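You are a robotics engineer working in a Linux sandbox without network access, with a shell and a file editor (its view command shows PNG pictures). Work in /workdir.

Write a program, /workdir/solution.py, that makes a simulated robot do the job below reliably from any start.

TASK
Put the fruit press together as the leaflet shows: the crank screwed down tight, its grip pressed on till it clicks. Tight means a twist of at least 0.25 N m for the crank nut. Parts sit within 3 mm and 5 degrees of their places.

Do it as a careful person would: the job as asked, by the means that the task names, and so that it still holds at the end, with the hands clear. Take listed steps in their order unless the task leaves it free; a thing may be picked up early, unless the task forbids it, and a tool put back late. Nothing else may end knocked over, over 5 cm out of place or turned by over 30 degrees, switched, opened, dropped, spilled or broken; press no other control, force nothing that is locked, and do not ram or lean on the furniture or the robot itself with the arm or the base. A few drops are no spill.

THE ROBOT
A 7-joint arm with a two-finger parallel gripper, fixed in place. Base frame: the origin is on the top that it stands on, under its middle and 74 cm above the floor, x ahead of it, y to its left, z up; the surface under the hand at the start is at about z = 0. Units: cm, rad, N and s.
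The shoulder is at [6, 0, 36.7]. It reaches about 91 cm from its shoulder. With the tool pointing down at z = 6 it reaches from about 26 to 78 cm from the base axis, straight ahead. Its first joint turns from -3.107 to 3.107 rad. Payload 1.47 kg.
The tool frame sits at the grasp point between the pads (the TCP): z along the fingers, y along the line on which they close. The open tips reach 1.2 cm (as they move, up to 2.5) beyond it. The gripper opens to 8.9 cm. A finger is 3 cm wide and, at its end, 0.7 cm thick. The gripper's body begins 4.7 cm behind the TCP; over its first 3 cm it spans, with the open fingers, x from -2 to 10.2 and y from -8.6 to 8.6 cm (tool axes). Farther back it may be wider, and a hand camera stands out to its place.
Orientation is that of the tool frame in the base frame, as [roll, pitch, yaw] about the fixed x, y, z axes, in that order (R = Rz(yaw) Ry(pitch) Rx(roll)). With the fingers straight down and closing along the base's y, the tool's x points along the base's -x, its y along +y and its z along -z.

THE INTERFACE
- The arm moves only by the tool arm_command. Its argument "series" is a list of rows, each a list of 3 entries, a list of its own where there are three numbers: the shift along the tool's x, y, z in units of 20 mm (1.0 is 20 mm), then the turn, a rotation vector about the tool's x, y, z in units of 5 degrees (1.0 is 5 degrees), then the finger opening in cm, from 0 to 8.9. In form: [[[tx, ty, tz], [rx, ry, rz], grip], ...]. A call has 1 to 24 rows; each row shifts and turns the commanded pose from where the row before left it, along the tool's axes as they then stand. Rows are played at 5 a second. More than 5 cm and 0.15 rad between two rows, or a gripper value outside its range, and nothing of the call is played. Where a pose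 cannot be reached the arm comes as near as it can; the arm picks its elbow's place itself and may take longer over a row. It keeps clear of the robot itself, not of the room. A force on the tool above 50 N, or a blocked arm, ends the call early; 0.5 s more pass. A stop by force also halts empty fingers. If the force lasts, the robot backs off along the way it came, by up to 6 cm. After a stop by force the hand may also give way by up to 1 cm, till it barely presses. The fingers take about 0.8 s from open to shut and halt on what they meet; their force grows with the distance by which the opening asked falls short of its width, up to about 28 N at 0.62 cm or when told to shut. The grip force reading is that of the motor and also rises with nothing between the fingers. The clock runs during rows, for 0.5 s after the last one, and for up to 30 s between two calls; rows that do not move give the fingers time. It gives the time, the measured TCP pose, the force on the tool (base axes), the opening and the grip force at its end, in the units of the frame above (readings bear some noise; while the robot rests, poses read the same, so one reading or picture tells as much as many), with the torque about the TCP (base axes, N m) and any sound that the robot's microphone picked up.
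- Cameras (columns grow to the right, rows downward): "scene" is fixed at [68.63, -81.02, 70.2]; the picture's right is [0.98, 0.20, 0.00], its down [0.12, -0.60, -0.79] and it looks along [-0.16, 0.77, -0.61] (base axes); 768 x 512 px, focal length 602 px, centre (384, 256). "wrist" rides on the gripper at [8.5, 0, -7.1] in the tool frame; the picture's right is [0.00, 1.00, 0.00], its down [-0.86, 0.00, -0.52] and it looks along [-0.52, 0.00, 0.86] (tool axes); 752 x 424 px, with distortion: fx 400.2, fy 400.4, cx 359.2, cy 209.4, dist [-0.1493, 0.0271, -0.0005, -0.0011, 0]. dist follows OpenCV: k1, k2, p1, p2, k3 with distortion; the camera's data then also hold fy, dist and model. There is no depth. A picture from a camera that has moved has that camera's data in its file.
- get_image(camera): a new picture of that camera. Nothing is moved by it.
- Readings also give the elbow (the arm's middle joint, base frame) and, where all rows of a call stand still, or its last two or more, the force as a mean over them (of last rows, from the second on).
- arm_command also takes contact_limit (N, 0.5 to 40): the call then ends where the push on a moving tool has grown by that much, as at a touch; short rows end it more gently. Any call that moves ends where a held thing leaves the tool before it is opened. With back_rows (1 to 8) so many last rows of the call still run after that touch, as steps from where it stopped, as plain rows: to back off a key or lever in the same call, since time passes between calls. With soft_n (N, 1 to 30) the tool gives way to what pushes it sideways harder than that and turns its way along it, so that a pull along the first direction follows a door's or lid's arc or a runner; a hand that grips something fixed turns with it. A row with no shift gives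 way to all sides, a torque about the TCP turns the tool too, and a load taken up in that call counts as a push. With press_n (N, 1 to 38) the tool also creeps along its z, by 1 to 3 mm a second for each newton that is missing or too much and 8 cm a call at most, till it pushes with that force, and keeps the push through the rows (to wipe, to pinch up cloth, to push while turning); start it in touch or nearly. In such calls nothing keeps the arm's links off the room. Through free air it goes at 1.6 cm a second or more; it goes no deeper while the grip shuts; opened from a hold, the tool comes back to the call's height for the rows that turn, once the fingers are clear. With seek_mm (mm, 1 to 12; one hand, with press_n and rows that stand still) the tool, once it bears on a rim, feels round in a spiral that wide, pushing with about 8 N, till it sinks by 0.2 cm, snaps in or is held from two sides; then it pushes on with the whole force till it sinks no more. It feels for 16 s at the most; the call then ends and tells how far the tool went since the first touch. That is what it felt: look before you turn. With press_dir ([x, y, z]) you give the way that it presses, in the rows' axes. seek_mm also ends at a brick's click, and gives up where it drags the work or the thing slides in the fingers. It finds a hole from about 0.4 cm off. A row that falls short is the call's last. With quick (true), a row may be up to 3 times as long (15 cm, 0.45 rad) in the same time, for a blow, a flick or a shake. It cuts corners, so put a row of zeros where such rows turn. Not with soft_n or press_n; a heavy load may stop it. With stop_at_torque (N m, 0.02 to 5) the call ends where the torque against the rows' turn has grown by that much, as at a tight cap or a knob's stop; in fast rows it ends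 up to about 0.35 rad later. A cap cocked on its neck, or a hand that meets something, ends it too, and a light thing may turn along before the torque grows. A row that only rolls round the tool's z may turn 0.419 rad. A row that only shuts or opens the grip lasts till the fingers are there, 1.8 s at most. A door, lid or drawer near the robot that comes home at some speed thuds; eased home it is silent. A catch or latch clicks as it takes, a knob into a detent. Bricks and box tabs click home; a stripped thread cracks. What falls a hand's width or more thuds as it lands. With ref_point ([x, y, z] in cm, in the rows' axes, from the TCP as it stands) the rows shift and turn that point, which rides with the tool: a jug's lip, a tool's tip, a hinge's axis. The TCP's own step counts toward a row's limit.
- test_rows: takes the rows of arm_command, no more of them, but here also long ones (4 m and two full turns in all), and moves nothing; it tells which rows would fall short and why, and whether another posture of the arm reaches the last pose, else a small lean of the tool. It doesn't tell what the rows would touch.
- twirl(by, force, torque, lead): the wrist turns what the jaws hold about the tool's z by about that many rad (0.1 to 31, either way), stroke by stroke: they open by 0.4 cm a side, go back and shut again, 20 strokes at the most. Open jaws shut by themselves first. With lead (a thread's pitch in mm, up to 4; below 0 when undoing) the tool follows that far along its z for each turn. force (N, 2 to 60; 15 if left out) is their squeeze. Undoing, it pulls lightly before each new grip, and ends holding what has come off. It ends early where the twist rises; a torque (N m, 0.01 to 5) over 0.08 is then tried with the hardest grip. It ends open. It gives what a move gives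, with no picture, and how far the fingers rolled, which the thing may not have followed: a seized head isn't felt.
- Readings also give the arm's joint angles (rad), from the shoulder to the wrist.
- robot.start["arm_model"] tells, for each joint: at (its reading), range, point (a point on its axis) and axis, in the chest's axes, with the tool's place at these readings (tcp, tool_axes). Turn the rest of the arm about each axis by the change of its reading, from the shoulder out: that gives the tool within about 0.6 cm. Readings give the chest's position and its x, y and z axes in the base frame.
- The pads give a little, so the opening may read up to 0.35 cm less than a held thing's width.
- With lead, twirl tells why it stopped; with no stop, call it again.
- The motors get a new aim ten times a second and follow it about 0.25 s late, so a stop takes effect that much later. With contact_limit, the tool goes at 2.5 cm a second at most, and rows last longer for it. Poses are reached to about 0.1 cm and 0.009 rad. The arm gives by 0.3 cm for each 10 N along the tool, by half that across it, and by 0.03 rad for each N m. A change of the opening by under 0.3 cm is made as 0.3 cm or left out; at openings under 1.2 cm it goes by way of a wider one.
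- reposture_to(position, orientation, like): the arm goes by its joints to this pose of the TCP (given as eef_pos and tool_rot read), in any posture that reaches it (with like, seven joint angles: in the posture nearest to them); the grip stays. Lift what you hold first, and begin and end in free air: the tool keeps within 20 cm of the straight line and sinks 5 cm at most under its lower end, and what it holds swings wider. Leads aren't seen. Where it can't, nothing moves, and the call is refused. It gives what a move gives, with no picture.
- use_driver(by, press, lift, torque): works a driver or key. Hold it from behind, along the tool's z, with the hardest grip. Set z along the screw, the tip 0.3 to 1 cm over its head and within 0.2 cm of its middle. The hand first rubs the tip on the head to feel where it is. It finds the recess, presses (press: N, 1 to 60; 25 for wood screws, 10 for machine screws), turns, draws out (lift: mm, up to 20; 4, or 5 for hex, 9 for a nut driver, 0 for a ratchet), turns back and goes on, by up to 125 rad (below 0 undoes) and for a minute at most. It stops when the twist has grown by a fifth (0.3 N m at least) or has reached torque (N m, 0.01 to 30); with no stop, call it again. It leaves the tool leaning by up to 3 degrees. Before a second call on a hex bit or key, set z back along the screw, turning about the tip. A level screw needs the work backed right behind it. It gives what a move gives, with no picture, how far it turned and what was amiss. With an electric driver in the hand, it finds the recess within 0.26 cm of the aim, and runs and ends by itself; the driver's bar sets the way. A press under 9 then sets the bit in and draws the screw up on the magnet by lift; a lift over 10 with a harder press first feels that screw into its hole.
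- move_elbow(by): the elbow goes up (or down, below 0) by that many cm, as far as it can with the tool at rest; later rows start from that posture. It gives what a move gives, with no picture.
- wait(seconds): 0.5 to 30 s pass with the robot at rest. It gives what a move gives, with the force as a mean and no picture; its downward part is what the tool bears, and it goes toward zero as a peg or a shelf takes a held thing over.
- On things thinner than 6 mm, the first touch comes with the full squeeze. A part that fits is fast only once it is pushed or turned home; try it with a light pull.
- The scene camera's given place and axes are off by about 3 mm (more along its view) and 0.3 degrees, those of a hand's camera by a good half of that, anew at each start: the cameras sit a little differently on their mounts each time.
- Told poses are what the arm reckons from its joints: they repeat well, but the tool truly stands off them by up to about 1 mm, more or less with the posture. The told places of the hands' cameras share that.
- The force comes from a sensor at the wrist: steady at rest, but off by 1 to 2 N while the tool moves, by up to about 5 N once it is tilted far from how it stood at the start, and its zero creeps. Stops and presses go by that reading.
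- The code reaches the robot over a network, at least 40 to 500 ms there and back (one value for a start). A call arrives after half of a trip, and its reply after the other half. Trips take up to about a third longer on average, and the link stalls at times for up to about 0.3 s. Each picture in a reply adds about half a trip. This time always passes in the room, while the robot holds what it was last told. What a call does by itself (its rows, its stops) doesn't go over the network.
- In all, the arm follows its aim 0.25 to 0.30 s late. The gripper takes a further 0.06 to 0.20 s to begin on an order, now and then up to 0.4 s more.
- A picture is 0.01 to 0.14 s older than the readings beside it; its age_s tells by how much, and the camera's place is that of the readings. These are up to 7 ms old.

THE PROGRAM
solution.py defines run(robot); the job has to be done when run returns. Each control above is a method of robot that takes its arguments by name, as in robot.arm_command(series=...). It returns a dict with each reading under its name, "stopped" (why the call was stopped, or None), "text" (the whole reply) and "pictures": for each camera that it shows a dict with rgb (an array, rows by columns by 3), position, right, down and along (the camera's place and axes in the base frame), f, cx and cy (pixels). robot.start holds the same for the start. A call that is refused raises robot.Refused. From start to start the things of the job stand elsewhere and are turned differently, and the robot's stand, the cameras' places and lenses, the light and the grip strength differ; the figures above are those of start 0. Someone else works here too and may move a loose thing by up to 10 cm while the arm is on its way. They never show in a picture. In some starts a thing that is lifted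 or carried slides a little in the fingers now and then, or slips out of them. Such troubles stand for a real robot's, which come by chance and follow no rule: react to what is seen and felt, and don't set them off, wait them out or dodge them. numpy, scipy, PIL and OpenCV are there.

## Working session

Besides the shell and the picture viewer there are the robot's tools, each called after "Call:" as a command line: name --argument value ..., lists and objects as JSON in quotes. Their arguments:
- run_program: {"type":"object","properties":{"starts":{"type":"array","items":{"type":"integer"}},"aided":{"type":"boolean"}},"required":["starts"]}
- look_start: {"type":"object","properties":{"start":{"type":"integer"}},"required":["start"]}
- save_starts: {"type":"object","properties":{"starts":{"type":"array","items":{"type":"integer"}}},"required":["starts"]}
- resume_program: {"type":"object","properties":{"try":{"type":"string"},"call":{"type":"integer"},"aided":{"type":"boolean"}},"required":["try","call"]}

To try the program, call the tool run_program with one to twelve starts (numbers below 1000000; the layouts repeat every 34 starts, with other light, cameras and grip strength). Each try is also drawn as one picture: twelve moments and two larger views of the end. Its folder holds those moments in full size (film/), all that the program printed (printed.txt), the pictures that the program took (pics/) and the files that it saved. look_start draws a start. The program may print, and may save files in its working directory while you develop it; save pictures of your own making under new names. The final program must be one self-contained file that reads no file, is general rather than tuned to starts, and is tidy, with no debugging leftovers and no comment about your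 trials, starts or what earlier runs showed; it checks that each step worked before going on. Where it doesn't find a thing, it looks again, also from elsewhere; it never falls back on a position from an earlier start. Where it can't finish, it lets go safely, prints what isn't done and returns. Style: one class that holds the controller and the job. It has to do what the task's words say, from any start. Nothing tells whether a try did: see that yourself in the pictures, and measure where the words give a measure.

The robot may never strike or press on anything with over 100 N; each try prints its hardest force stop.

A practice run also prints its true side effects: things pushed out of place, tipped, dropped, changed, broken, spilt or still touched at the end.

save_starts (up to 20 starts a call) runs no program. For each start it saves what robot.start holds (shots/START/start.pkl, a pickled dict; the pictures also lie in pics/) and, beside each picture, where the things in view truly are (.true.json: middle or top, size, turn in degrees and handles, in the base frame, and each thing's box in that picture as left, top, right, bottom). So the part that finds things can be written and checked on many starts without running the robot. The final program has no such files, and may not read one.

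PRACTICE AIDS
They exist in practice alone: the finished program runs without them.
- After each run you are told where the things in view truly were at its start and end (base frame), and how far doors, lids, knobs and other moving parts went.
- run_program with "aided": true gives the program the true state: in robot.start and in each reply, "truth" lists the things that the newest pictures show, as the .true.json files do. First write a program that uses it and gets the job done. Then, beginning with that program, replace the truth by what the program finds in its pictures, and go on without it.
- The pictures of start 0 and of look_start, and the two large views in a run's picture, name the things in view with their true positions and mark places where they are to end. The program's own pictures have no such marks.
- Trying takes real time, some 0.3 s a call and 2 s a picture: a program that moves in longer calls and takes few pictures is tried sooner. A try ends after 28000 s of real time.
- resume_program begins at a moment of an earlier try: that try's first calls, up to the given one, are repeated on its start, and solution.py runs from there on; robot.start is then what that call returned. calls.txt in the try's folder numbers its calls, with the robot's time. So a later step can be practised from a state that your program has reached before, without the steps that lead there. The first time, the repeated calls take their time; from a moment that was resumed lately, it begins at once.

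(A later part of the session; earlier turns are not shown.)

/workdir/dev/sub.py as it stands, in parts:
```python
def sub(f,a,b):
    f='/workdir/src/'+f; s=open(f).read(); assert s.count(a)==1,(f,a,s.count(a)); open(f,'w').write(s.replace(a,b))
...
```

```bash
cd /workdir && ls && ls src dev && grep -n "13.4\|STAND" src/*.py | head -30 && cat build.sh && wc -l src/*.py
```

```text
build.sh
dev
pics
runs
shots
solution.py
src
start0
dev:
a.png
all.py
b.png
base.py
collect.py
data
dims.py
e1.py
e2.py
e3.py
e4.py
final_041.py
kin0.py
lib.py
meas.py
odd.sh
recal.py
refuse.py
refuse2.py
room.py
sheet.py
sheet0.png
sheet12.png
sheet16.png
sheet2.py
sheet20.png
sheet24.png
sheet28.png
sheet32.png
sheet4.png
sheet8.png
show.sh
spy.py
src_v1
sub.py
sum.sh
t0.py
t1.py
t10.py
t11.py
t12.py
t13.py
t14.py
t15.py
t16.py
t17.py
t18.py
t19.py
t2.py
t20.py
t21.py
t22.py
t23.py
t24.py
t25.py
t26.py
t27.py
t28.py
t29.py
t3.py
t30.py
t31.py
t32.py
t33.py
t4.py
t5.py
t6.py
t7.py
t8.py
t9.py
tile.py
truth.py
wrap.py

src:
10_geometry.py
20_arm.py
30_shapes.py
33_fixtures.py
35_parts.py
40_vision.py
42_search.py
44_board.py
60_motion.py
62_looking.py
63_finding.py
64_planning.py
66_handling.py
70_job.py
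72_crank.py
80_build.py
99_run.py
src/20_arm.py:246:STAND = [block((-15, 13.4), (-13.4, 22), (6.8, 10)), drum(12.0, (0, 7)), drum(6.0, (10, 120), centre=(-11.5, 17)),
src/20_arm.py:252:    return (np.abs(points - STAND[0].frame[:3, 3]) - STAND[0].size)[..., :2].max(-1)
src/33_fixtures.py:7:RACK_ROWS = (4.0, 13.48)
src/33_fixtures.py:47:STAND_SOLIDS = [solid(grid((-15, 13.4), (-13.4, 22), (7, 10))),
src/60_motion.py:7:STAND_OFF, HOVER = 5.0, 1.5
src/60_motion.py:27:        self.room = ABOVE_ALL + STAND + AWNING
src/62_looking.py:19:        view.screens = [view.hand, (STAND_SOLIDS, np.eye(4))]
src/62_looking.py:62:        self.room = TABLE + STAND + placed(BOARD_BULK + SURROUNDINGS, self.board) + placed(PAN_BULK, self.pan)
src/63_finding.py:49:                self.loose += detect(kind, views, low, high, self.room + swollen(STAND, 1.0), self.loose + self.built,
src/64_planning.py:32:            if clearance(body, way[::2], obstacles, 1.0).min() < 0.1 or clearance(low, way, STAND, 1.0).min() < 0:
src/64_planning.py:42:        back = tool @ pose(-STAND_OFF * Z)
src/64_planning.py:120:            back, end = shifted(tool, HOVER * Z) @ pose(-STAND_OFF * Z), shifted(tool, shift)
src/66_handling.py:8:        self.line(self.aim @ pose(-STAND_OFF * Z), 1.0, contact_limit=12)
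#!/bin/bash
# build.sh [dev tail files...]
cd /workdir; cat src/[0-9]*.py > solution.py
for f in "$@"; do echo >> solution.py; cat dev/$f >> solution.py; done
python3 -c "import ast;ast.parse(open('/workdir/solution.py').read())" && wc -l solution.py
   119 src/10_geometry.py
   274 src/20_arm.py
    81 src/30_shapes.py
    50 src/33_fixtures.py
   200 src/35_parts.py
   202 src/40_vision.py
   179 src/42_search.py
    87 src/44_board.py
   247 src/60_motion.py
   118 src/62_looking.py
   136 src/63_finding.py
   216 src/64_planning.py
   285 src/66_handling.py
   165 src/70_job.py
   169 src/72_crank.py
    39 src/80_build.py
     3 src/99_run.py
  2570 total
```

```bash
cd /workdir && sed -n 240,256p src/20_arm.py && cat src/33_fixtures.py && cat src/80_build.py src/99_run.py && cat dev/t30.py
```

```text
def clearance(cloud, frames, obstacles, far=6.0):
    """The least gap between a cloud of balls, carried by each of the frames, and the obstacles."""
    return (distances(apply(frames, cloud[:, :3]), obstacles, far + cloud[:, 3].max()) - cloud[:, 3]).min(-1)


TABLE = [block((-200, 200), (-200, 200), (-50, 0))]
STAND = [block((-15, 13.4), (-13.4, 22), (6.8, 10)), drum(12.0, (0, 7)), drum(6.0, (10, 120), centre=(-11.5, 17)),
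         drum(6.4, (10, 12), centre=SHOULDER[:2]), drum(5.4, (10, 42), centre=SHOULDER[:2])]


def beyond_stand(points):
    """How far points lie outside the plate of the arm's stand, seen from above."""
    return (np.abs(points - STAND[0].frame[:3, 3]) - STAND[0].size)[..., :2].max(-1)


def within_reach(tools, obstacles):
    """Whether the wrist behind each tool pose is near enough for the arm, and clear of it and of the obstacles."""
# ---------------------------------------------------------------------------------------- the workplace
# The board's frame has its origin on the table under the spindle, x along the board and y away from the spout.

BOARD_TOP, RACK_TOP, PAN_BOTTOM, PAN_FLOOR, SLOT_TOP, SPINDLE_TOP = 1.4, 3.18, 3.7, 4.8, 6.42, 20.8
RING_SEAT, SPACER_SEAT, WASHER_SEAT, NUT_SEAT = 13.92, 16.0, 19.0, 19.8
SLOT_RADIUS, TABLE_FRONT = 5.48, -28.0
RACK_ROWS = (4.0, 13.48)


def slot_lines(length, width, height):
    """The edges of a band with eight slots."""
    centres = [turned(k * np.pi / 4) @ pose((0, SLOT_RADIUS, height)) for k in range(8)]
    return sum((rectangle(centre, length, width) for centre in centres), circle(4.54, height, sides=48))


RACK_BOXES = [((-38.58, -15.18), (y - 1.48, y + 1.48), (BOARD_TOP, RACK_TOP)) for y in RACK_ROWS]
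RACK_SLOTS = pose(grid(-26.88 + 6.17 * (np.arange(4) - 1.5), RACK_ROWS, [RACK_TOP]))
PAN_SLOTS = turned((np.arange(8) - 2) * np.pi / 4) @ pose((0, SLOT_RADIUS, SLOT_TOP))
REST_BOX = ((23.88, 25.1), (9.0, 12.0), (BOARD_TOP, 2.85))
BOARD_BOX = ((-42, 42), (-13.5, 18.5), (0, BOARD_TOP))
BOARD = shape([grid(*sides) for sides in [BOARD_BOX, REST_BOX] + RACK_BOXES], gap=0.6)
PAN = shape([lathe([(0.6, 5), (0.6, SPINDLE_TOP - 0.35), (0.5, SPINDLE_TOP)])],
            slot_lines(2.48, 1.08, SLOT_TOP) + circle(6.87, SLOT_TOP, sides=48)
            + circle(9.15, SLOT_TOP + 0.16, sides=96) + circle(9.75, SLOT_TOP + 0.16, sides=96), gap=0.37)
PAN_SOLIDS = [solid(lathe([(9.2, PAN_BOTTOM), (9.7, 4.2), (9.7, SLOT_TOP - 0.05)], 24)),
              solid(lathe([(0.6, 5), (0.6, SPINDLE_TOP - 0.1)], 12))]
BOARD_BULK = [block(*BOARD_BOX)] + [block(*(np.array(sides) + np.outer((0.12, 0.12, 0), (-1, 1))))
                                    for sides in [REST_BOX] + RACK_BOXES]
PAN_BULK = [drum(9.8, (PAN_BOTTOM, 6.65), 9.1), drum(6.87, (PAN_BOTTOM, SLOT_TOP), 4.54),
            drum(9.8, (PAN_BOTTOM, PAN_FLOOR)), drum(0.6, (PAN_BOTTOM, SPINDLE_TOP)),
            block((-0.8, 0.8), (-12.6, -9), (2.4, 5)),
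            *(drum(1.2, (BOARD_TOP, PAN_BOTTOM), centre=foot) for foot in grid((-5.2, 5.2), (-5.2, 5.2)))]
AWNING = [block((-200, 200), (-200, 200), (80, 120))]
SURROUNDINGS = [block((-150, 150), (39, 60), (0, 28)), block((-150, -62), (12, 60), (0, 75)),
                block((62, 150), (12, 60), (0, 75)), block((-150, -84), (-150, 60), (0, 120)),
                block((84, 150), (-150, 60), (0, 120))] + AWNING

# The leaflet's frame has its origin in the middle of its lower edge; it leans back on a prop.
LEAFLET_LEAN = 26.2 * DEG
LEAFLET_SHEET = turned(-LEAFLET_LEAN, 0)
LEAFLET = shape([], rectangle(LEAFLET_SHEET @ pose((0, 0, 14.75), spin(np.pi / 2, 0)), 42, 29.5,
                              -LEAFLET_SHEET[:3, 1]), 0.8)
LEAFLET_SOLIDS = [solid(np.vstack([grid((-21, 21), (0, 19), [0]), grid((-21, 21), [13], [26.4])]))]
LEAFLET_BULK = (placed([block((-21.3, 21.3), (-0.2, 1), (0, 29.8))], LEAFLET_SHEET)
                + [block((-21.3, 21.3), (3, 20), (0, 6)), block((-21.3, 21.3), (7, 20), (0, 14)),
                   block((-21.3, 21.3), (11, 20), (0, 22))])
STAND_SOLIDS = [solid(grid((-15, 13.4), (-13.4, 22), (7, 10))),
                solid(lathe([(6, 10), (6, 42)], 12, (*SHOULDER[:2], 0)))]


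    # The whole job

    def steps(self):
        return [("finding the press", self.find_workplace),
                ("finding the parts", self.survey),
                ("the first four staves", lambda: self.fit_staves(PAN_SLOTS[:4])),
                ("the other four staves", lambda: self.fit_staves(PAN_SLOTS)),
                ("the ring", self.fit_ring),
                ("the plunger", lambda: self.fit_round_part("plunger", PAN_FLOOR, SPINDLE_TOP)),
                ("the spacer", lambda: self.fit_round_part("spacer", SPACER_SEAT, SPINDLE_TOP)),
                ("the washer", lambda: self.fit_round_part("washer", WASHER_SEAT, SPINDLE_TOP)),
                ("the crank nut", self.fit_nut),
                ("the grip", self.fit_grip),
                ("checking that the crank is still tight", lambda: self.screw_down(met=True)),
                ("the last look over all parts", self.review)]

    def attempt(self, step):
        """Runs a step, and runs it again if a call in it is refused or a calculation breaks down."""
        for _ in range(4):
            try:
                self.put_aside()
                return step()
            except (self.robot.Refused, ArithmeticError, LookupError, ValueError, AttributeError, TypeError) as error:
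                print("Starting the step again after:", repr(error))
                self.aim = self.tool
        return False

    def build(self):
        """Does the steps in their order, up to the first that fails, and leaves the hand empty and clear."""
        steps = self.steps()
        while steps and self.attempt(steps[0][1]):
            steps.pop(0)
        self.attempt(self.step_back)
        print("Not done: " + ", ".join(name for name, _ in steps) if steps else "The press is put together.")

    def step_back(self):
        if self.board is not None:
            self.get_clear()
            self.shift(min(max(40 - self.tool[2, 3], 0), 8) * Z, contact_limit=10)

def run(robot):
    PressBuilder(robot).build()
exec(open('/workdir/dev/lib.py').read())
part=PARTS['grip']
print(len(part.grasps),part.costs,part.widths)
for run,at in (('037_start4',None),('037_start12',None),('037_start4',(9,-12.8))):
    b=offline(glob.glob(f'/workdir/runs/{run}/state_s9_*.pkl')[0])
    t=[t for t in b.loose if t.kind=='grip'][0]
    if at: t.frame[:2,3]=at
    print(run,middle(t),t.frame[2,2],'pan',b.pan[:3,3])
    frames=t.frame@part.likenesses; obstacles=b.obstacles(t)
    tools,openings,costs=b.rate(frames,part.grasps,part.widths,obstacles)
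    for g in range(len(part.grasps)):
        ok=np.isfinite(costs[:,g]).sum(); wr=within_reach(tools[:,g],obstacles).sum()
        room=clearance(hand_balls(part.widths[g]+.8),tools[:,g],obstacles,1.0)
        if (room>0).any(): print(g,'tilt %.0f'%(angle_between(tools[0,g,:3,2],-Z)/DEG),'reach',wr,'room',(room>0).sum(),'both',ok, 'visit',bool(b.best_visit(part,frames,[c[:,g] for c in (tools,openings,costs)],obstacles,True)))
    for p,_ in b.resting_places(t):
        plan=b.plan_transfer(t,p); print('  plan',plan and (plan.grasp,plan.cost,angle_between(plan.put.tool[:3,2],-Z)/DEG))
```

```bash
cd /workdir && python3 - <<'E'
exec(open('/workdir/dev/sub.py').read())
import inspect
print(open('/workdir/dev/sub.py').read())
E
sed -i 's/STAND = \[block((-15, 13.4), (-13.4, 22), (6.8, 10)), drum(12.0, (0, 7)), drum(6.0, (10, 120), centre=(-11.5, 17)),/STAND = [block((-15, 13.85), (-13.2, 21.7), (6.8, 10.2)), drum(12.0, (0, 7)), drum(6.0, (10, 120), centre=(-11.5, 17)),/' src/20_arm.py
sed -i 's/STAND_SOLIDS = \[solid(grid((-15, 13.4), (-13.4, 22), (7, 10))),/STAND_SOLIDS = [solid(grid((-15, 14.0), (-13.4, 22), (6.8, 10.2))),/' src/33_fixtures.py
printf '\n\ndef run(robot):\n    PressBuilder(robot).build()\n' > src/99_run.py
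./build.sh; awk 'length>120' solution.py; tail -8 solution.py; grep -n "^class" solution.py; time python3 dev/t30.py | grep -v tilt
```

```text
def sub(f,a,b):
    f='/workdir/src/'+f; s=open(f).read(); assert s.count(a)==1,(f,a,s.count(a)); open(f,'w').write(s.replace(a,b))
def swap(f,start,end,new):
    f='/workdir/src/'+f; s=open(f).read(); i=s.index(start); j=s.index(end,i) if end else len(s); open(f,'w').write(s[:i]+new+s[j:])

2571 solution.py
    def step_back(self):
        if self.board is not None:
            self.get_clear()
            self.shift(min(max(40 - self.tool[2, 3], 0), 8) * Z, contact_limit=10)


def run(robot):
    PressBuilder(robot).build()
1206:class PressBuilder:
42 [0.    0.    0.    0.    2.05  2.05  1.55  1.55  1.05  1.05  1.475 0.675 1.1   0.3   1.4   0.6   0.533 0.533 0.2   0.2   0.467 0.467 0.7   0.7   0.967 0.967 2.    2.
 2.375 2.375 2.75  2.75  3.125 3.125 2.    2.    2.375 2.375 2.75  2.75  3.125 3.125] [2.6  2.6  2.6  2.6  2.6  2.6  2.6  2.6  2.6  2.6  2.6  2.6  2.6  2.6  2.6  2.6  1.78 1.78 1.78 1.78 1.78 1.78 1.78 1.78 1.78 1.78 4.2  4.2  4.2  4.2  4.2  4.2  4.2
 4.2  4.2  4.2  4.2  4.2  4.2  4.2  4.2  4.2 ]
037_start4 [ 14.11  -13.648   2.102] -0.9999961494560373 pan [ 30.018 -30.029   0.005]
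  plan None
  plan (np.int64(18), np.float64(3.2132516314612762), 53.500000000084796)
037_start12 [28.925  8.922  2.121] -0.9999918961965714 pan [44.991 25.092 -0.005]
  plan None
  plan (np.int64(18), np.float64(2.9090693497059523), 53.500000000084796)
037_start4 [  9.004 -12.795   2.102] -0.9999961494560373 pan [ 30.018 -30.029   0.005]
  plan None
  plan (np.int64(18), np.float64(3.010951130399005), 53.500000000084796)
real	0m8.959s
user	0m9.128s
sys	0m0.127s
```

```bash
cd /workdir && sed -n 1,420p solution.py
```

```text
"""Puts the fruit press together: eight staves, ring, plunger, spacer, washer, crank nut and grip.

Every part is found by fitting its shape to pictures, is measured again in the fingers, is put on under
force control and is then looked at in its place. Lengths are in cm, poses are 4 x 4 matrices.
"""
from types import SimpleNamespace as Record

import cv2
import numpy as np
from scipy.optimize import least_squares
from scipy.spatial import ConvexHull
from scipy.spatial.transform import Rotation

# ---------------------------------------------------------------------------------------------- geometry

X, Y, Z = np.eye(3)
DEG = np.pi / 180


def norm(v):
    return np.sqrt((v * v).sum(-1))


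def unit(v):
    v = np.asarray(v, float)
    return v / (norm(v)[..., None] + 1e-12)


def spin(angle, axis):
    """Rotations by an angle, or an array of angles, about the axis with the given index."""
    angle = np.asarray(angle, float)
    i, j = (axis + 1) % 3, (axis + 2) % 3
    rot = np.zeros(angle.shape + (3, 3))
    rot[..., axis, axis] = 1
    rot[..., i, i] = rot[..., j, j] = np.cos(angle)
    rot[..., j, i] = np.sin(angle)
    rot[..., i, j] = -np.sin(angle)
    return rot


def from_vector(vector):
    return Rotation.from_rotvec(vector).as_matrix()


def to_vector(rot):
    return Rotation.from_matrix(rot).as_rotvec()


def swing(a, b):
    """The least rotation that takes direction a to direction b."""
    axis = np.cross(a, b)
    return from_vector(unit(axis) * np.arctan2(norm(axis), np.dot(a, b)))


def pose(place=(0, 0, 0), rot=np.eye(3)):
    place, rot = np.asarray(place, float), np.asarray(rot, float)
    out = np.zeros(np.broadcast_shapes(place.shape[:-1], rot.shape[:-2]) + (4, 4))
    out[..., :3, :3], out[..., :3, 3], out[..., 3, 3] = rot, place, 1
    return out


def turned(angle, axis=2):
    return pose(rot=spin(angle, axis))


def inverse(frame):
    rot = np.swapaxes(frame[..., :3, :3], -1, -2)
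    return pose(-(rot @ frame[..., :3, 3:])[..., 0], rot)


def apply(frame, points):
    """Points (n, 3) as seen from outside a frame, or from outside each frame of a stack."""
    return points @ np.swapaxes(frame[..., :3, :3], -1, -2) + frame[..., None, :3, 3]


def shifted(frame, shift):
    out = np.array(frame)
    out[..., :3, 3] += shift
    return out


def nudged(frame, step):
    """A frame shifted by step[:3] and turned about its origin by step[3:], both in the outer axes."""
    return pose(frame[..., :3, 3] + step[..., :3], from_vector(step[..., 3:]) @ frame[..., :3, :3])


def difference(frame, origin):
    """The step that nudges origin to frame."""
    return np.concatenate([frame[:3, 3] - origin[:3, 3], to_vector(frame[:3, :3] @ origin[:3, :3].T)])


def between(start, goal, step, turn):
    """Evenly spaced frames from after the start up to the goal."""
    way = difference(goal, start)
    count = int(max(norm(way[:3]) / step, norm(way[3:]) / turn)) + 1
    return [nudged(start, way * (k + 1) / count) for k in range(count)]


def angle_between(a, b):
    return float(np.arccos(np.clip(np.dot(unit(a), unit(b)), -1, 1)))


def ramp(values, zero, one):
    return np.clip((values - zero) / (one - zero), 0, 1)


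def heading(angle):
    angle = np.asarray(angle, float)
    return np.stack([np.cos(angle), np.sin(angle), 0 * angle], -1)


def grid(*axes):
    return np.stack(np.meshgrid(*axes, indexing="ij"), -1).reshape(-1, len(axes)).astype(float)


def spaced(low, high, gap):
    return np.linspace(low, high, max(2, int(np.ceil((high - low) / gap - 1e-9)) + 1))


# ------------------------------------------------------------------------------------------- arm and hand

SHOULDER = np.array([6.0, 0.0, 36.7])
UPPER_ARM = np.array([5.25, 0.0, 29.3])
FOREARM = np.array([-7.75, 0.0, 34.25])
WRIST = np.array([-7.6, 0.0, 9.7])
HAND_LENGTH = 14.98
CAMERA_PLACE = np.array([8.5, 0.0, -7.1])
JOINT_LOW = np.array([-3.054, -2.024, -3.054, -0.052, -3.054, -1.658, -3.054])
JOINT_HIGH = np.array([3.054, 2.059, 3.054, 3.159, 3.054, 3.106, 3.054])
JOINT_AXES = (2, 1, 2, 1, 2, 1, 2)
WIDE_OPEN = 8.9

# Balls that cover the links: the joint that carries each, its centre from that joint, and its radius.
LINK_BALLS = [(2, (0, 0, 12), 7.0), (2, (0, 0, 20), 6.5), (2, (5.25, 0, 29.3), 8.0),
              (3, (-7.75, 0, 4), 6.5), (3, (-7.75, 0, 12), 5.5), (3, (-7.75, 0, 19), 5.0),
              (4, (0, 0, -10), 5.0), (4, (0, -3, -5), 4.8), (4, (0, -3.5, 0), 4.8), (4, (0, 1, 0), 4.8),
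              (5, (-4, 0, 0), 4.8), (5, (-7.6, 0, -2.5), 4.8), (5, (-7.6, 0, 2.5), 4.6), (5, (-7.6, 0, 7), 4.6)]
LINK_RADII = np.array([ball[2] for ball in LINK_BALLS])


def joint_frames(joints):
    """The axes of each link, the point on each joint's axis and the tool's pose, for one posture or many."""
    joints = np.asarray(joints, float)
    rots = [spin(joints[..., 0], 2)]
    for k in range(1, 7):
        rots.append(rots[-1] @ spin(joints[..., k], JOINT_AXES[k]))
    shoulder = SHOULDER + 0 * joints[..., :3]
    elbow = shoulder + rots[2] @ UPPER_ARM
    wrist = elbow + rots[3] @ FOREARM
    flange = wrist + rots[5] @ WRIST
    tool = pose(flange + rots[6][..., 2] * HAND_LENGTH, rots[6] * [-1, -1, 1])
    return rots, [shoulder, shoulder, shoulder, elbow, wrist, wrist, flange], tool


def tool_pose(joints):
    return joint_frames(joints)[2]


def link_balls(joints):
    rots, places, _ = joint_frames(joints)
    return np.stack([places[k] + rots[k] @ np.array(centre, float) for k, centre, _ in LINK_BALLS], -2)


def joint_room(joints):
    return np.minimum(joints - JOINT_LOW, JOINT_HIGH - joints).min(-1)


def postures(tool, count=90):
    """All postures that reach a tool pose, for evenly spaced angles of the last joint."""
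    last = np.linspace(JOINT_LOW[6], JOINT_HIGH[6], count)
    hand = tool[:3, :3] @ spin(-last - np.pi, 2)
    reach = tool[:3, 3] - tool[:3, 2] * HAND_LENGTH - hand @ WRIST - SHOULDER
    upper, fore = norm(UPPER_ARM), norm(FOREARM)
    cosine = (norm(reach) ** 2 - upper ** 2 - fore ** 2) / (2 * upper * fore)
    keep = np.abs(cosine) < 0.9995
    last, hand, line = last[keep], hand[keep], unit(reach[keep])
    bend = np.arccos(cosine[keep]) + np.arctan2(UPPER_ARM[0], UPPER_ARM[2]) - np.arctan2(FOREARM[0], FOREARM[2])
    elbow = spin(bend, 1)
    chord = unit(UPPER_ARM + elbow @ FOREARM)
    local = np.stack([np.cross(Y, chord), Y + 0 * chord, chord], 1)
    slant = (local @ elbow[:, :, 2:])[..., 0]
    along = (hand[:, :, 1] * line).sum(1)
    across = hand[:, :, 1] - line * along[:, None]
    swivel = -slant[:, 2] * along / (slant[:, 0] * norm(across) + 1e-12)
    out = []
    for side in (1, -1):
        sine = side * np.sqrt(np.clip(1 - swivel ** 2, 0, 1))
        x = unit(across) * swivel[:, None] + np.cross(line, unit(across)) * sine[:, None]
        arm = np.stack([x, np.cross(line, x), line], 2) @ local
        rest = np.swapaxes(arm @ elbow, 1, 2) @ hand
        roll, pitch = np.arctan2(-rest[:, 0, 1], rest[:, 1, 1]), np.arctan2(-rest[:, 2, 0], rest[:, 2, 2])
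        pitch = np.where(pitch < -2.4, pitch + 2 * np.pi, pitch)
        for s in (1, -1):
            out.append(np.stack([np.arctan2(s * arm[:, 1, 2], s * arm[:, 0, 2]),
                                 s * np.arccos(np.clip(arm[:, 2, 2], -1, 1)),
                                 np.arctan2(s * arm[:, 2, 1], -s * arm[:, 2, 0]),
                                 bend, roll, pitch, last], 1)[np.abs(swivel) < 1])
    out = np.concatenate(out)
    return out[joint_room(out) > 0.1]


def radius_of(points):
    """How far points lie from the shoulder, seen from above."""
    return norm((points - SHOULDER)[..., :2])


def unhandiness(tools):
    """A guess at how hard tool poses are for the arm: it likes the fingers down, or outward when far."""
    outward = (tools[..., :3, 3] - SHOULDER) * [1, 1, 0]
    lean = np.interp(norm(outward), (10, 25, 55, 80), (-0.3, 0, 0.1, 0.9))
    easiest = unit(outward) * np.sin(lean)[..., None] - Z * np.cos(lean)[..., None]
    inward = np.maximum(-(tools[..., :3, 2] * unit(outward)).sum(-1), 0)
    return (3 * (1 - (tools[..., :3, 2] * easiest).sum(-1)) + inward * ramp(norm(outward), 30, 60)
            + 0.3 * np.maximum(-(tools[..., :3, 0] * unit(outward)).sum(-1), 0) ** 2)


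def follow(joints, goal):
    """The postures by which the arm takes the tool straight to a pose, or None if it can't."""
    start = tool_pose(joints)
    way = difference(goal, start)
    count = int(max(norm(way[:3]) / 2, norm(way[3:]) / 0.12)) + 1
    path = [np.array(joints, float)]
    for share in np.arange(1, count + 1) / count:
        aim, joints = nudged(start, way * share), path[-1]
        for _ in range(12):
            rots, places, tool = joint_frames(joints)
            error = difference(aim, tool) * [1, 1, 1, 20, 20, 20]
            if norm(error) < 0.03:
                break
            axes = np.array([rot[:, k] for rot, k in zip(rots, JOINT_AXES)])
            jacobian = np.hstack([np.cross(axes, tool[:3, 3] - places), 20 * axes]).T
            joints = joints + jacobian.T @ np.linalg.solve(jacobian @ jacobian.T + 0.05 * np.eye(6), error)
        else:
            return None
        if joint_room(joints) < 0.03 or np.abs(joints - path[-1]).max() > 0.6:
            return None
        path.append(joints)


def follow_all(joints, goals):
    """The postures on each leg of a way through several poses, for as many legs as the arm can follow."""
    leg = follow(joints, goals[0]) if goals else None
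    return [] if leg is None else [leg] + follow_all(leg[-1], goals[1:])


def awkwardness(joints):
    """A cost that favours a high elbow, an arm neither twisted nor folded up, and joints far from their ends."""
    elbow = joint_frames(joints)[1][3]
    room = np.minimum(joints - JOINT_LOW, JOINT_HIGH - joints)
    return (0.4 * joints[..., 2] ** 2 + 0.12 * joints[..., 4] ** 2 + 0.03 * (66 - elbow[..., 2])
            + 8 * (np.maximum(0.55 - room, 0) ** 2).sum(-1) + 6 * np.maximum(0.75 - joints[..., 3], 0)
            + 5 * np.maximum(joints[..., 3] - 2.7, 0) + np.maximum(np.abs(joints[..., 0]) - 1.7, 0))


def tip_reach(opening):
    """How far the fingertips stand beyond the tool's centre; they swing on links."""
    return np.sqrt(5.5 ** 2 - (opening / 2 - 0.9) ** 2) - 3.0


def balls(centres, radius):
    return np.column_stack([centres, np.broadcast_to(radius, len(centres))])


def both_sides(cloud):
    return np.vstack([cloud, cloud * np.array([1, -1, 1, 1])[:cloud.shape[1]]])


def finger_balls(opening, gap=0.5):
    half, tip = opening / 2, tip_reach(opening)
    pad = grid(spaced(-1.4, 1.4, gap), [half + 0.1, half + 0.58], spaced(tip - 3.9, tip - 0.1, gap))
    back = grid(spaced(-0.8, 0.8, gap), [half + 1.2], spaced(tip - 3.9, tip - 1.0, gap))
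    return both_sides(balls(np.vstack([pad, back]), 0.1))


def body_balls(opening, gap=1.2):
    """Balls over the finger links, the gripper's body and the camera."""
    joint = np.array([0, opening / 2 + 1.15, tip_reach(opening) - 4.55])
    knuckle = [0, np.interp(opening, (0, 3.3, 6, 8.9), (4.5, 6.1, 7.3, 8.1)),
               np.interp(opening, (0, 3.3, 6, 8.9), (-4.4, -5.0, -5.8, -7.0))]
    outer = np.vstack([np.linspace(joint, joint + [0, 1.6, -1.75], 4), np.linspace(joint + [0, 1.6, -1.75], knuckle, 4),
                       np.linspace(knuckle, [0, 4, -8.5], 4)])
    inner = np.vstack([np.linspace(joint, [0, 2, -7], 5)[:3] + side * X for side in (-0.7, 0.7)])
    shell = grid(spaced(-1, 1, gap / 2), spaced(-1, 1, gap / 4), spaced(-15, -5.6, gap))
    shell = shell[(np.abs(shell[:, :2]).max(1) > 0.99) | (shell[:, 2] > -5.7)]
    shell[:, 0] *= np.interp(shell[:, 2], (-15, -5.6), (2.8, 1.8))
    shell[:, 1] *= 4.0
    return np.vstack([both_sides(balls(np.vstack([outer, inner]), 0.75)), balls(shell, 0.9),
                      balls(grid([-4.8], [-0.9, 0.9], [-11.2, -10, -8.9]), 1.0),
                      balls(np.array([[9.3, -0.5, -8.4], [9.3, 0.5, -8.4]]), 1.8),
                      balls(np.linspace([4, 0, -11.8], [7.6, 0, -9.4], 4), 1.0),
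                      balls(grid([0], [-4.8, 4.8], [-16.4]), 1.3)])


def hand_balls(opening):
    return np.vstack([finger_balls(opening), body_balls(opening)])


def rough_hand_balls(opening):
    """A few large balls around the whole hand, for moves through free air."""
    half, tip = opening / 2, tip_reach(opening)
    fingers = balls(grid([-0.8, 0.8], [half + 0.5], tip - np.array([0.7, 2.3, 4.0])), 1.1)
    links = np.array([[0, half + 2.6, tip - 6.2, 1.5], [0, np.interp(opening, (0, 8.9), (4.3, 7.6)), tip - 7.7, 1.7]])
    body = balls(grid([0], [2.6], [-7.6, -10.5, -14]), np.array([3.4, 3.7, 4.0]))
    return np.vstack([both_sides(np.vstack([fingers, links, body])),
                      [[-4, 0, -10, 2.8], [9.3, 0, -8.4, 2.2], [5.5, 0, -10.8, 2.0]]])


def finger_solids(opening):
    """Convex solids over the fingers and their links, for what they hide from the hand's camera."""
    half, tip = opening / 2, tip_reach(opening)
    pad = np.vstack([grid((-1.55, 1.55), (half, half + 0.8), (tip - 4.1, tip + 0.03)),
                     grid((-1, 1), [half + 1.45], (tip - 4.1, tip - 0.8))])
    link = grid((-1.5, 1.5), (half + 0.2, half + 3.5), (tip - 7.5, tip - 3.8))
    return [solid(corners * [1, side, 1]) for corners in (pad, link) for side in (1, -1)]


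def block(xs, ys, zs):
    """An obstacle that is a box."""
    low, high = np.array([xs, ys, zs], float).T
    return Record(frame=pose((low + high) / 2), size=(high - low) / 2, bore=None)


def drum(radius, zs, bore=0.0, centre=(0, 0)):
    """An obstacle that is an upright cylinder or tube."""
    return Record(frame=pose((*centre, (zs[0] + zs[1]) / 2)), size=np.array([radius, radius, (zs[1] - zs[0]) / 2]),
                  bore=bore)


def placed(obstacles, frame):
    return [Record(frame=frame @ o.frame, size=o.size, bore=o.bore) for o in obstacles]


def swollen(obstacles, margin):
    return [Record(frame=o.frame, size=o.size + margin, bore=o.bore and o.bore - margin) for o in obstacles]


def distances(points, obstacles, far=6.0):
    """The distance from each point to the nearest obstacle, up to far; it is below zero inside one."""
    flat = points.reshape(-1, 3)
    out = np.full(len(flat), far)
    low, high = flat.min(0) - far, flat.max(0) + far
    for o in obstacles:
        centre, extent = o.frame[:3, 3], np.abs(o.frame[:3, :3]) @ o.size
        if (centre - extent > high).any() or (centre + extent < low).any():
            continue
        x, y, z = np.abs(o.frame[:3, :3].T @ (flat - centre).T)
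        if o.bore is None:
            a, b = x - o.size[0], y - o.size[1]
        else:
            radius = np.hypot(x, y)
            a, b = radius - o.size[0], (o.bore or -far) - radius
        c = z - o.size[2]
        outside = np.sqrt(np.maximum(a, 0) ** 2 + np.maximum(b, 0) ** 2 + np.maximum(c, 0) ** 2)
        out = np.minimum(out, outside + np.minimum(np.maximum(np.maximum(a, b), c), 0))
    return out.reshape(points.shape[:-1])


def clearance(cloud, frames, obstacles, far=6.0):
    """The least gap between a cloud of balls, carried by each of the frames, and the obstacles."""
    return (distances(apply(frames, cloud[:, :3]), obstacles, far + cloud[:, 3].max()) - cloud[:, 3]).min(-1)


TABLE = [block((-200, 200), (-200, 200), (-50, 0))]
STAND = [block((-15, 13.85), (-13.2, 21.7), (6.8, 10.2)), drum(12.0, (0, 7)), drum(6.0, (10, 120), centre=(-11.5, 17)),
         drum(6.4, (10, 12), centre=SHOULDER[:2]), drum(5.4, (10, 42), centre=SHOULDER[:2])]


def beyond_stand(points):
    """How far points lie outside the plate of the arm's stand, seen from above."""
    return (np.abs(points - STAND[0].frame[:3, 3]) - STAND[0].size)[..., :2].max(-1)


def within_reach(tools, obstacles):
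    """Whether the wrist behind each tool pose is near enough for the arm, and clear of it and of the obstacles."""
    wrist = balls(grid([0], [0], (-17.7, -24.7, -27.2)), 4.6)
    reaches = norm(apply(tools, wrist[:, :3]) - SHOULDER)
    return (reaches[..., 1] < 72.3) & (reaches.min(-1) > 13.5) & (clearance(wrist, tools, obstacles, 2.0) > 0.9)


def arm_clearance(joints, cloud, obstacles):
    """The least gap between the arm and the obstacles, or between the arm and itself or its hand."""
    centres, tool = link_balls(joints), tool_pose(joints)
    outside = (distances(centres[..., 1:, :], obstacles, 14.0) - LINK_RADII[1:]).min(-1)
    hand = apply(tool, cloud[:, :3])
    ends = np.concatenate([hand, centres[..., 7:, :]], -2)
    upper = norm(ends[..., None, :] - centres[..., None, :2, :]) - LINK_RADII[:2]
    upper = (upper.min(-1) - np.concatenate([cloud[:, 3], LINK_RADII[7:]])).min(-1)
    top = (norm(ends - SHOULDER) - 8.0 - np.concatenate([cloud[:, 3], LINK_RADII[7:]])).min(-1)
    fore = ((norm(hand[..., None, :] - centres[..., None, 2:7, :]) - LINK_RADII[2:7]).min(-1) - cloud[:, 3]).min(-1)
    return np.minimum(np.minimum(outside, top), np.minimum(upper, fore + 1.0))


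# ------------------------------------------------------------------------------------------------ shapes


def lathe(profile, sides=40, centre=(0, 0, 0)):
    """Corners of a convex solid of revolution with the given (radius, height) profile."""
    ring = heading(np.arange(sides) * 2 * np.pi / sides)
    return np.concatenate([ring * r + Z * z for r, z in profile]) + centre


def bevelled_disc(radius, height, bevel):
    return lathe([(radius - bevel, 0), (radius, bevel), (radius, height - bevel), (radius - bevel, height)])


def bevelled_box(sides, bevel):
    return np.vstack([grid(*(np.array(sides) + np.outer(inward, (bevel, -bevel)))) for inward in 1 - np.eye(3)])


def solid(corners):
    """A convex solid: its corners, its planes and its edges (ends, both normals, whether it is a crease)."""
    hull = ConvexHull(corners)
    edges = []
    for i, (face, neighbours) in enumerate(zip(hull.simplices, hull.neighbors)):
        for k, j in enumerate(neighbours):
            n1, n2 = hull.equations[i, :3], hull.equations[j, :3]
            if j > i and n1 @ n2 < 1 - 1e-7:
                a, b = corners[np.delete(face, k)]
                edges.append((a, b, n1, n2, n1 @ n2 < 0.8))
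```

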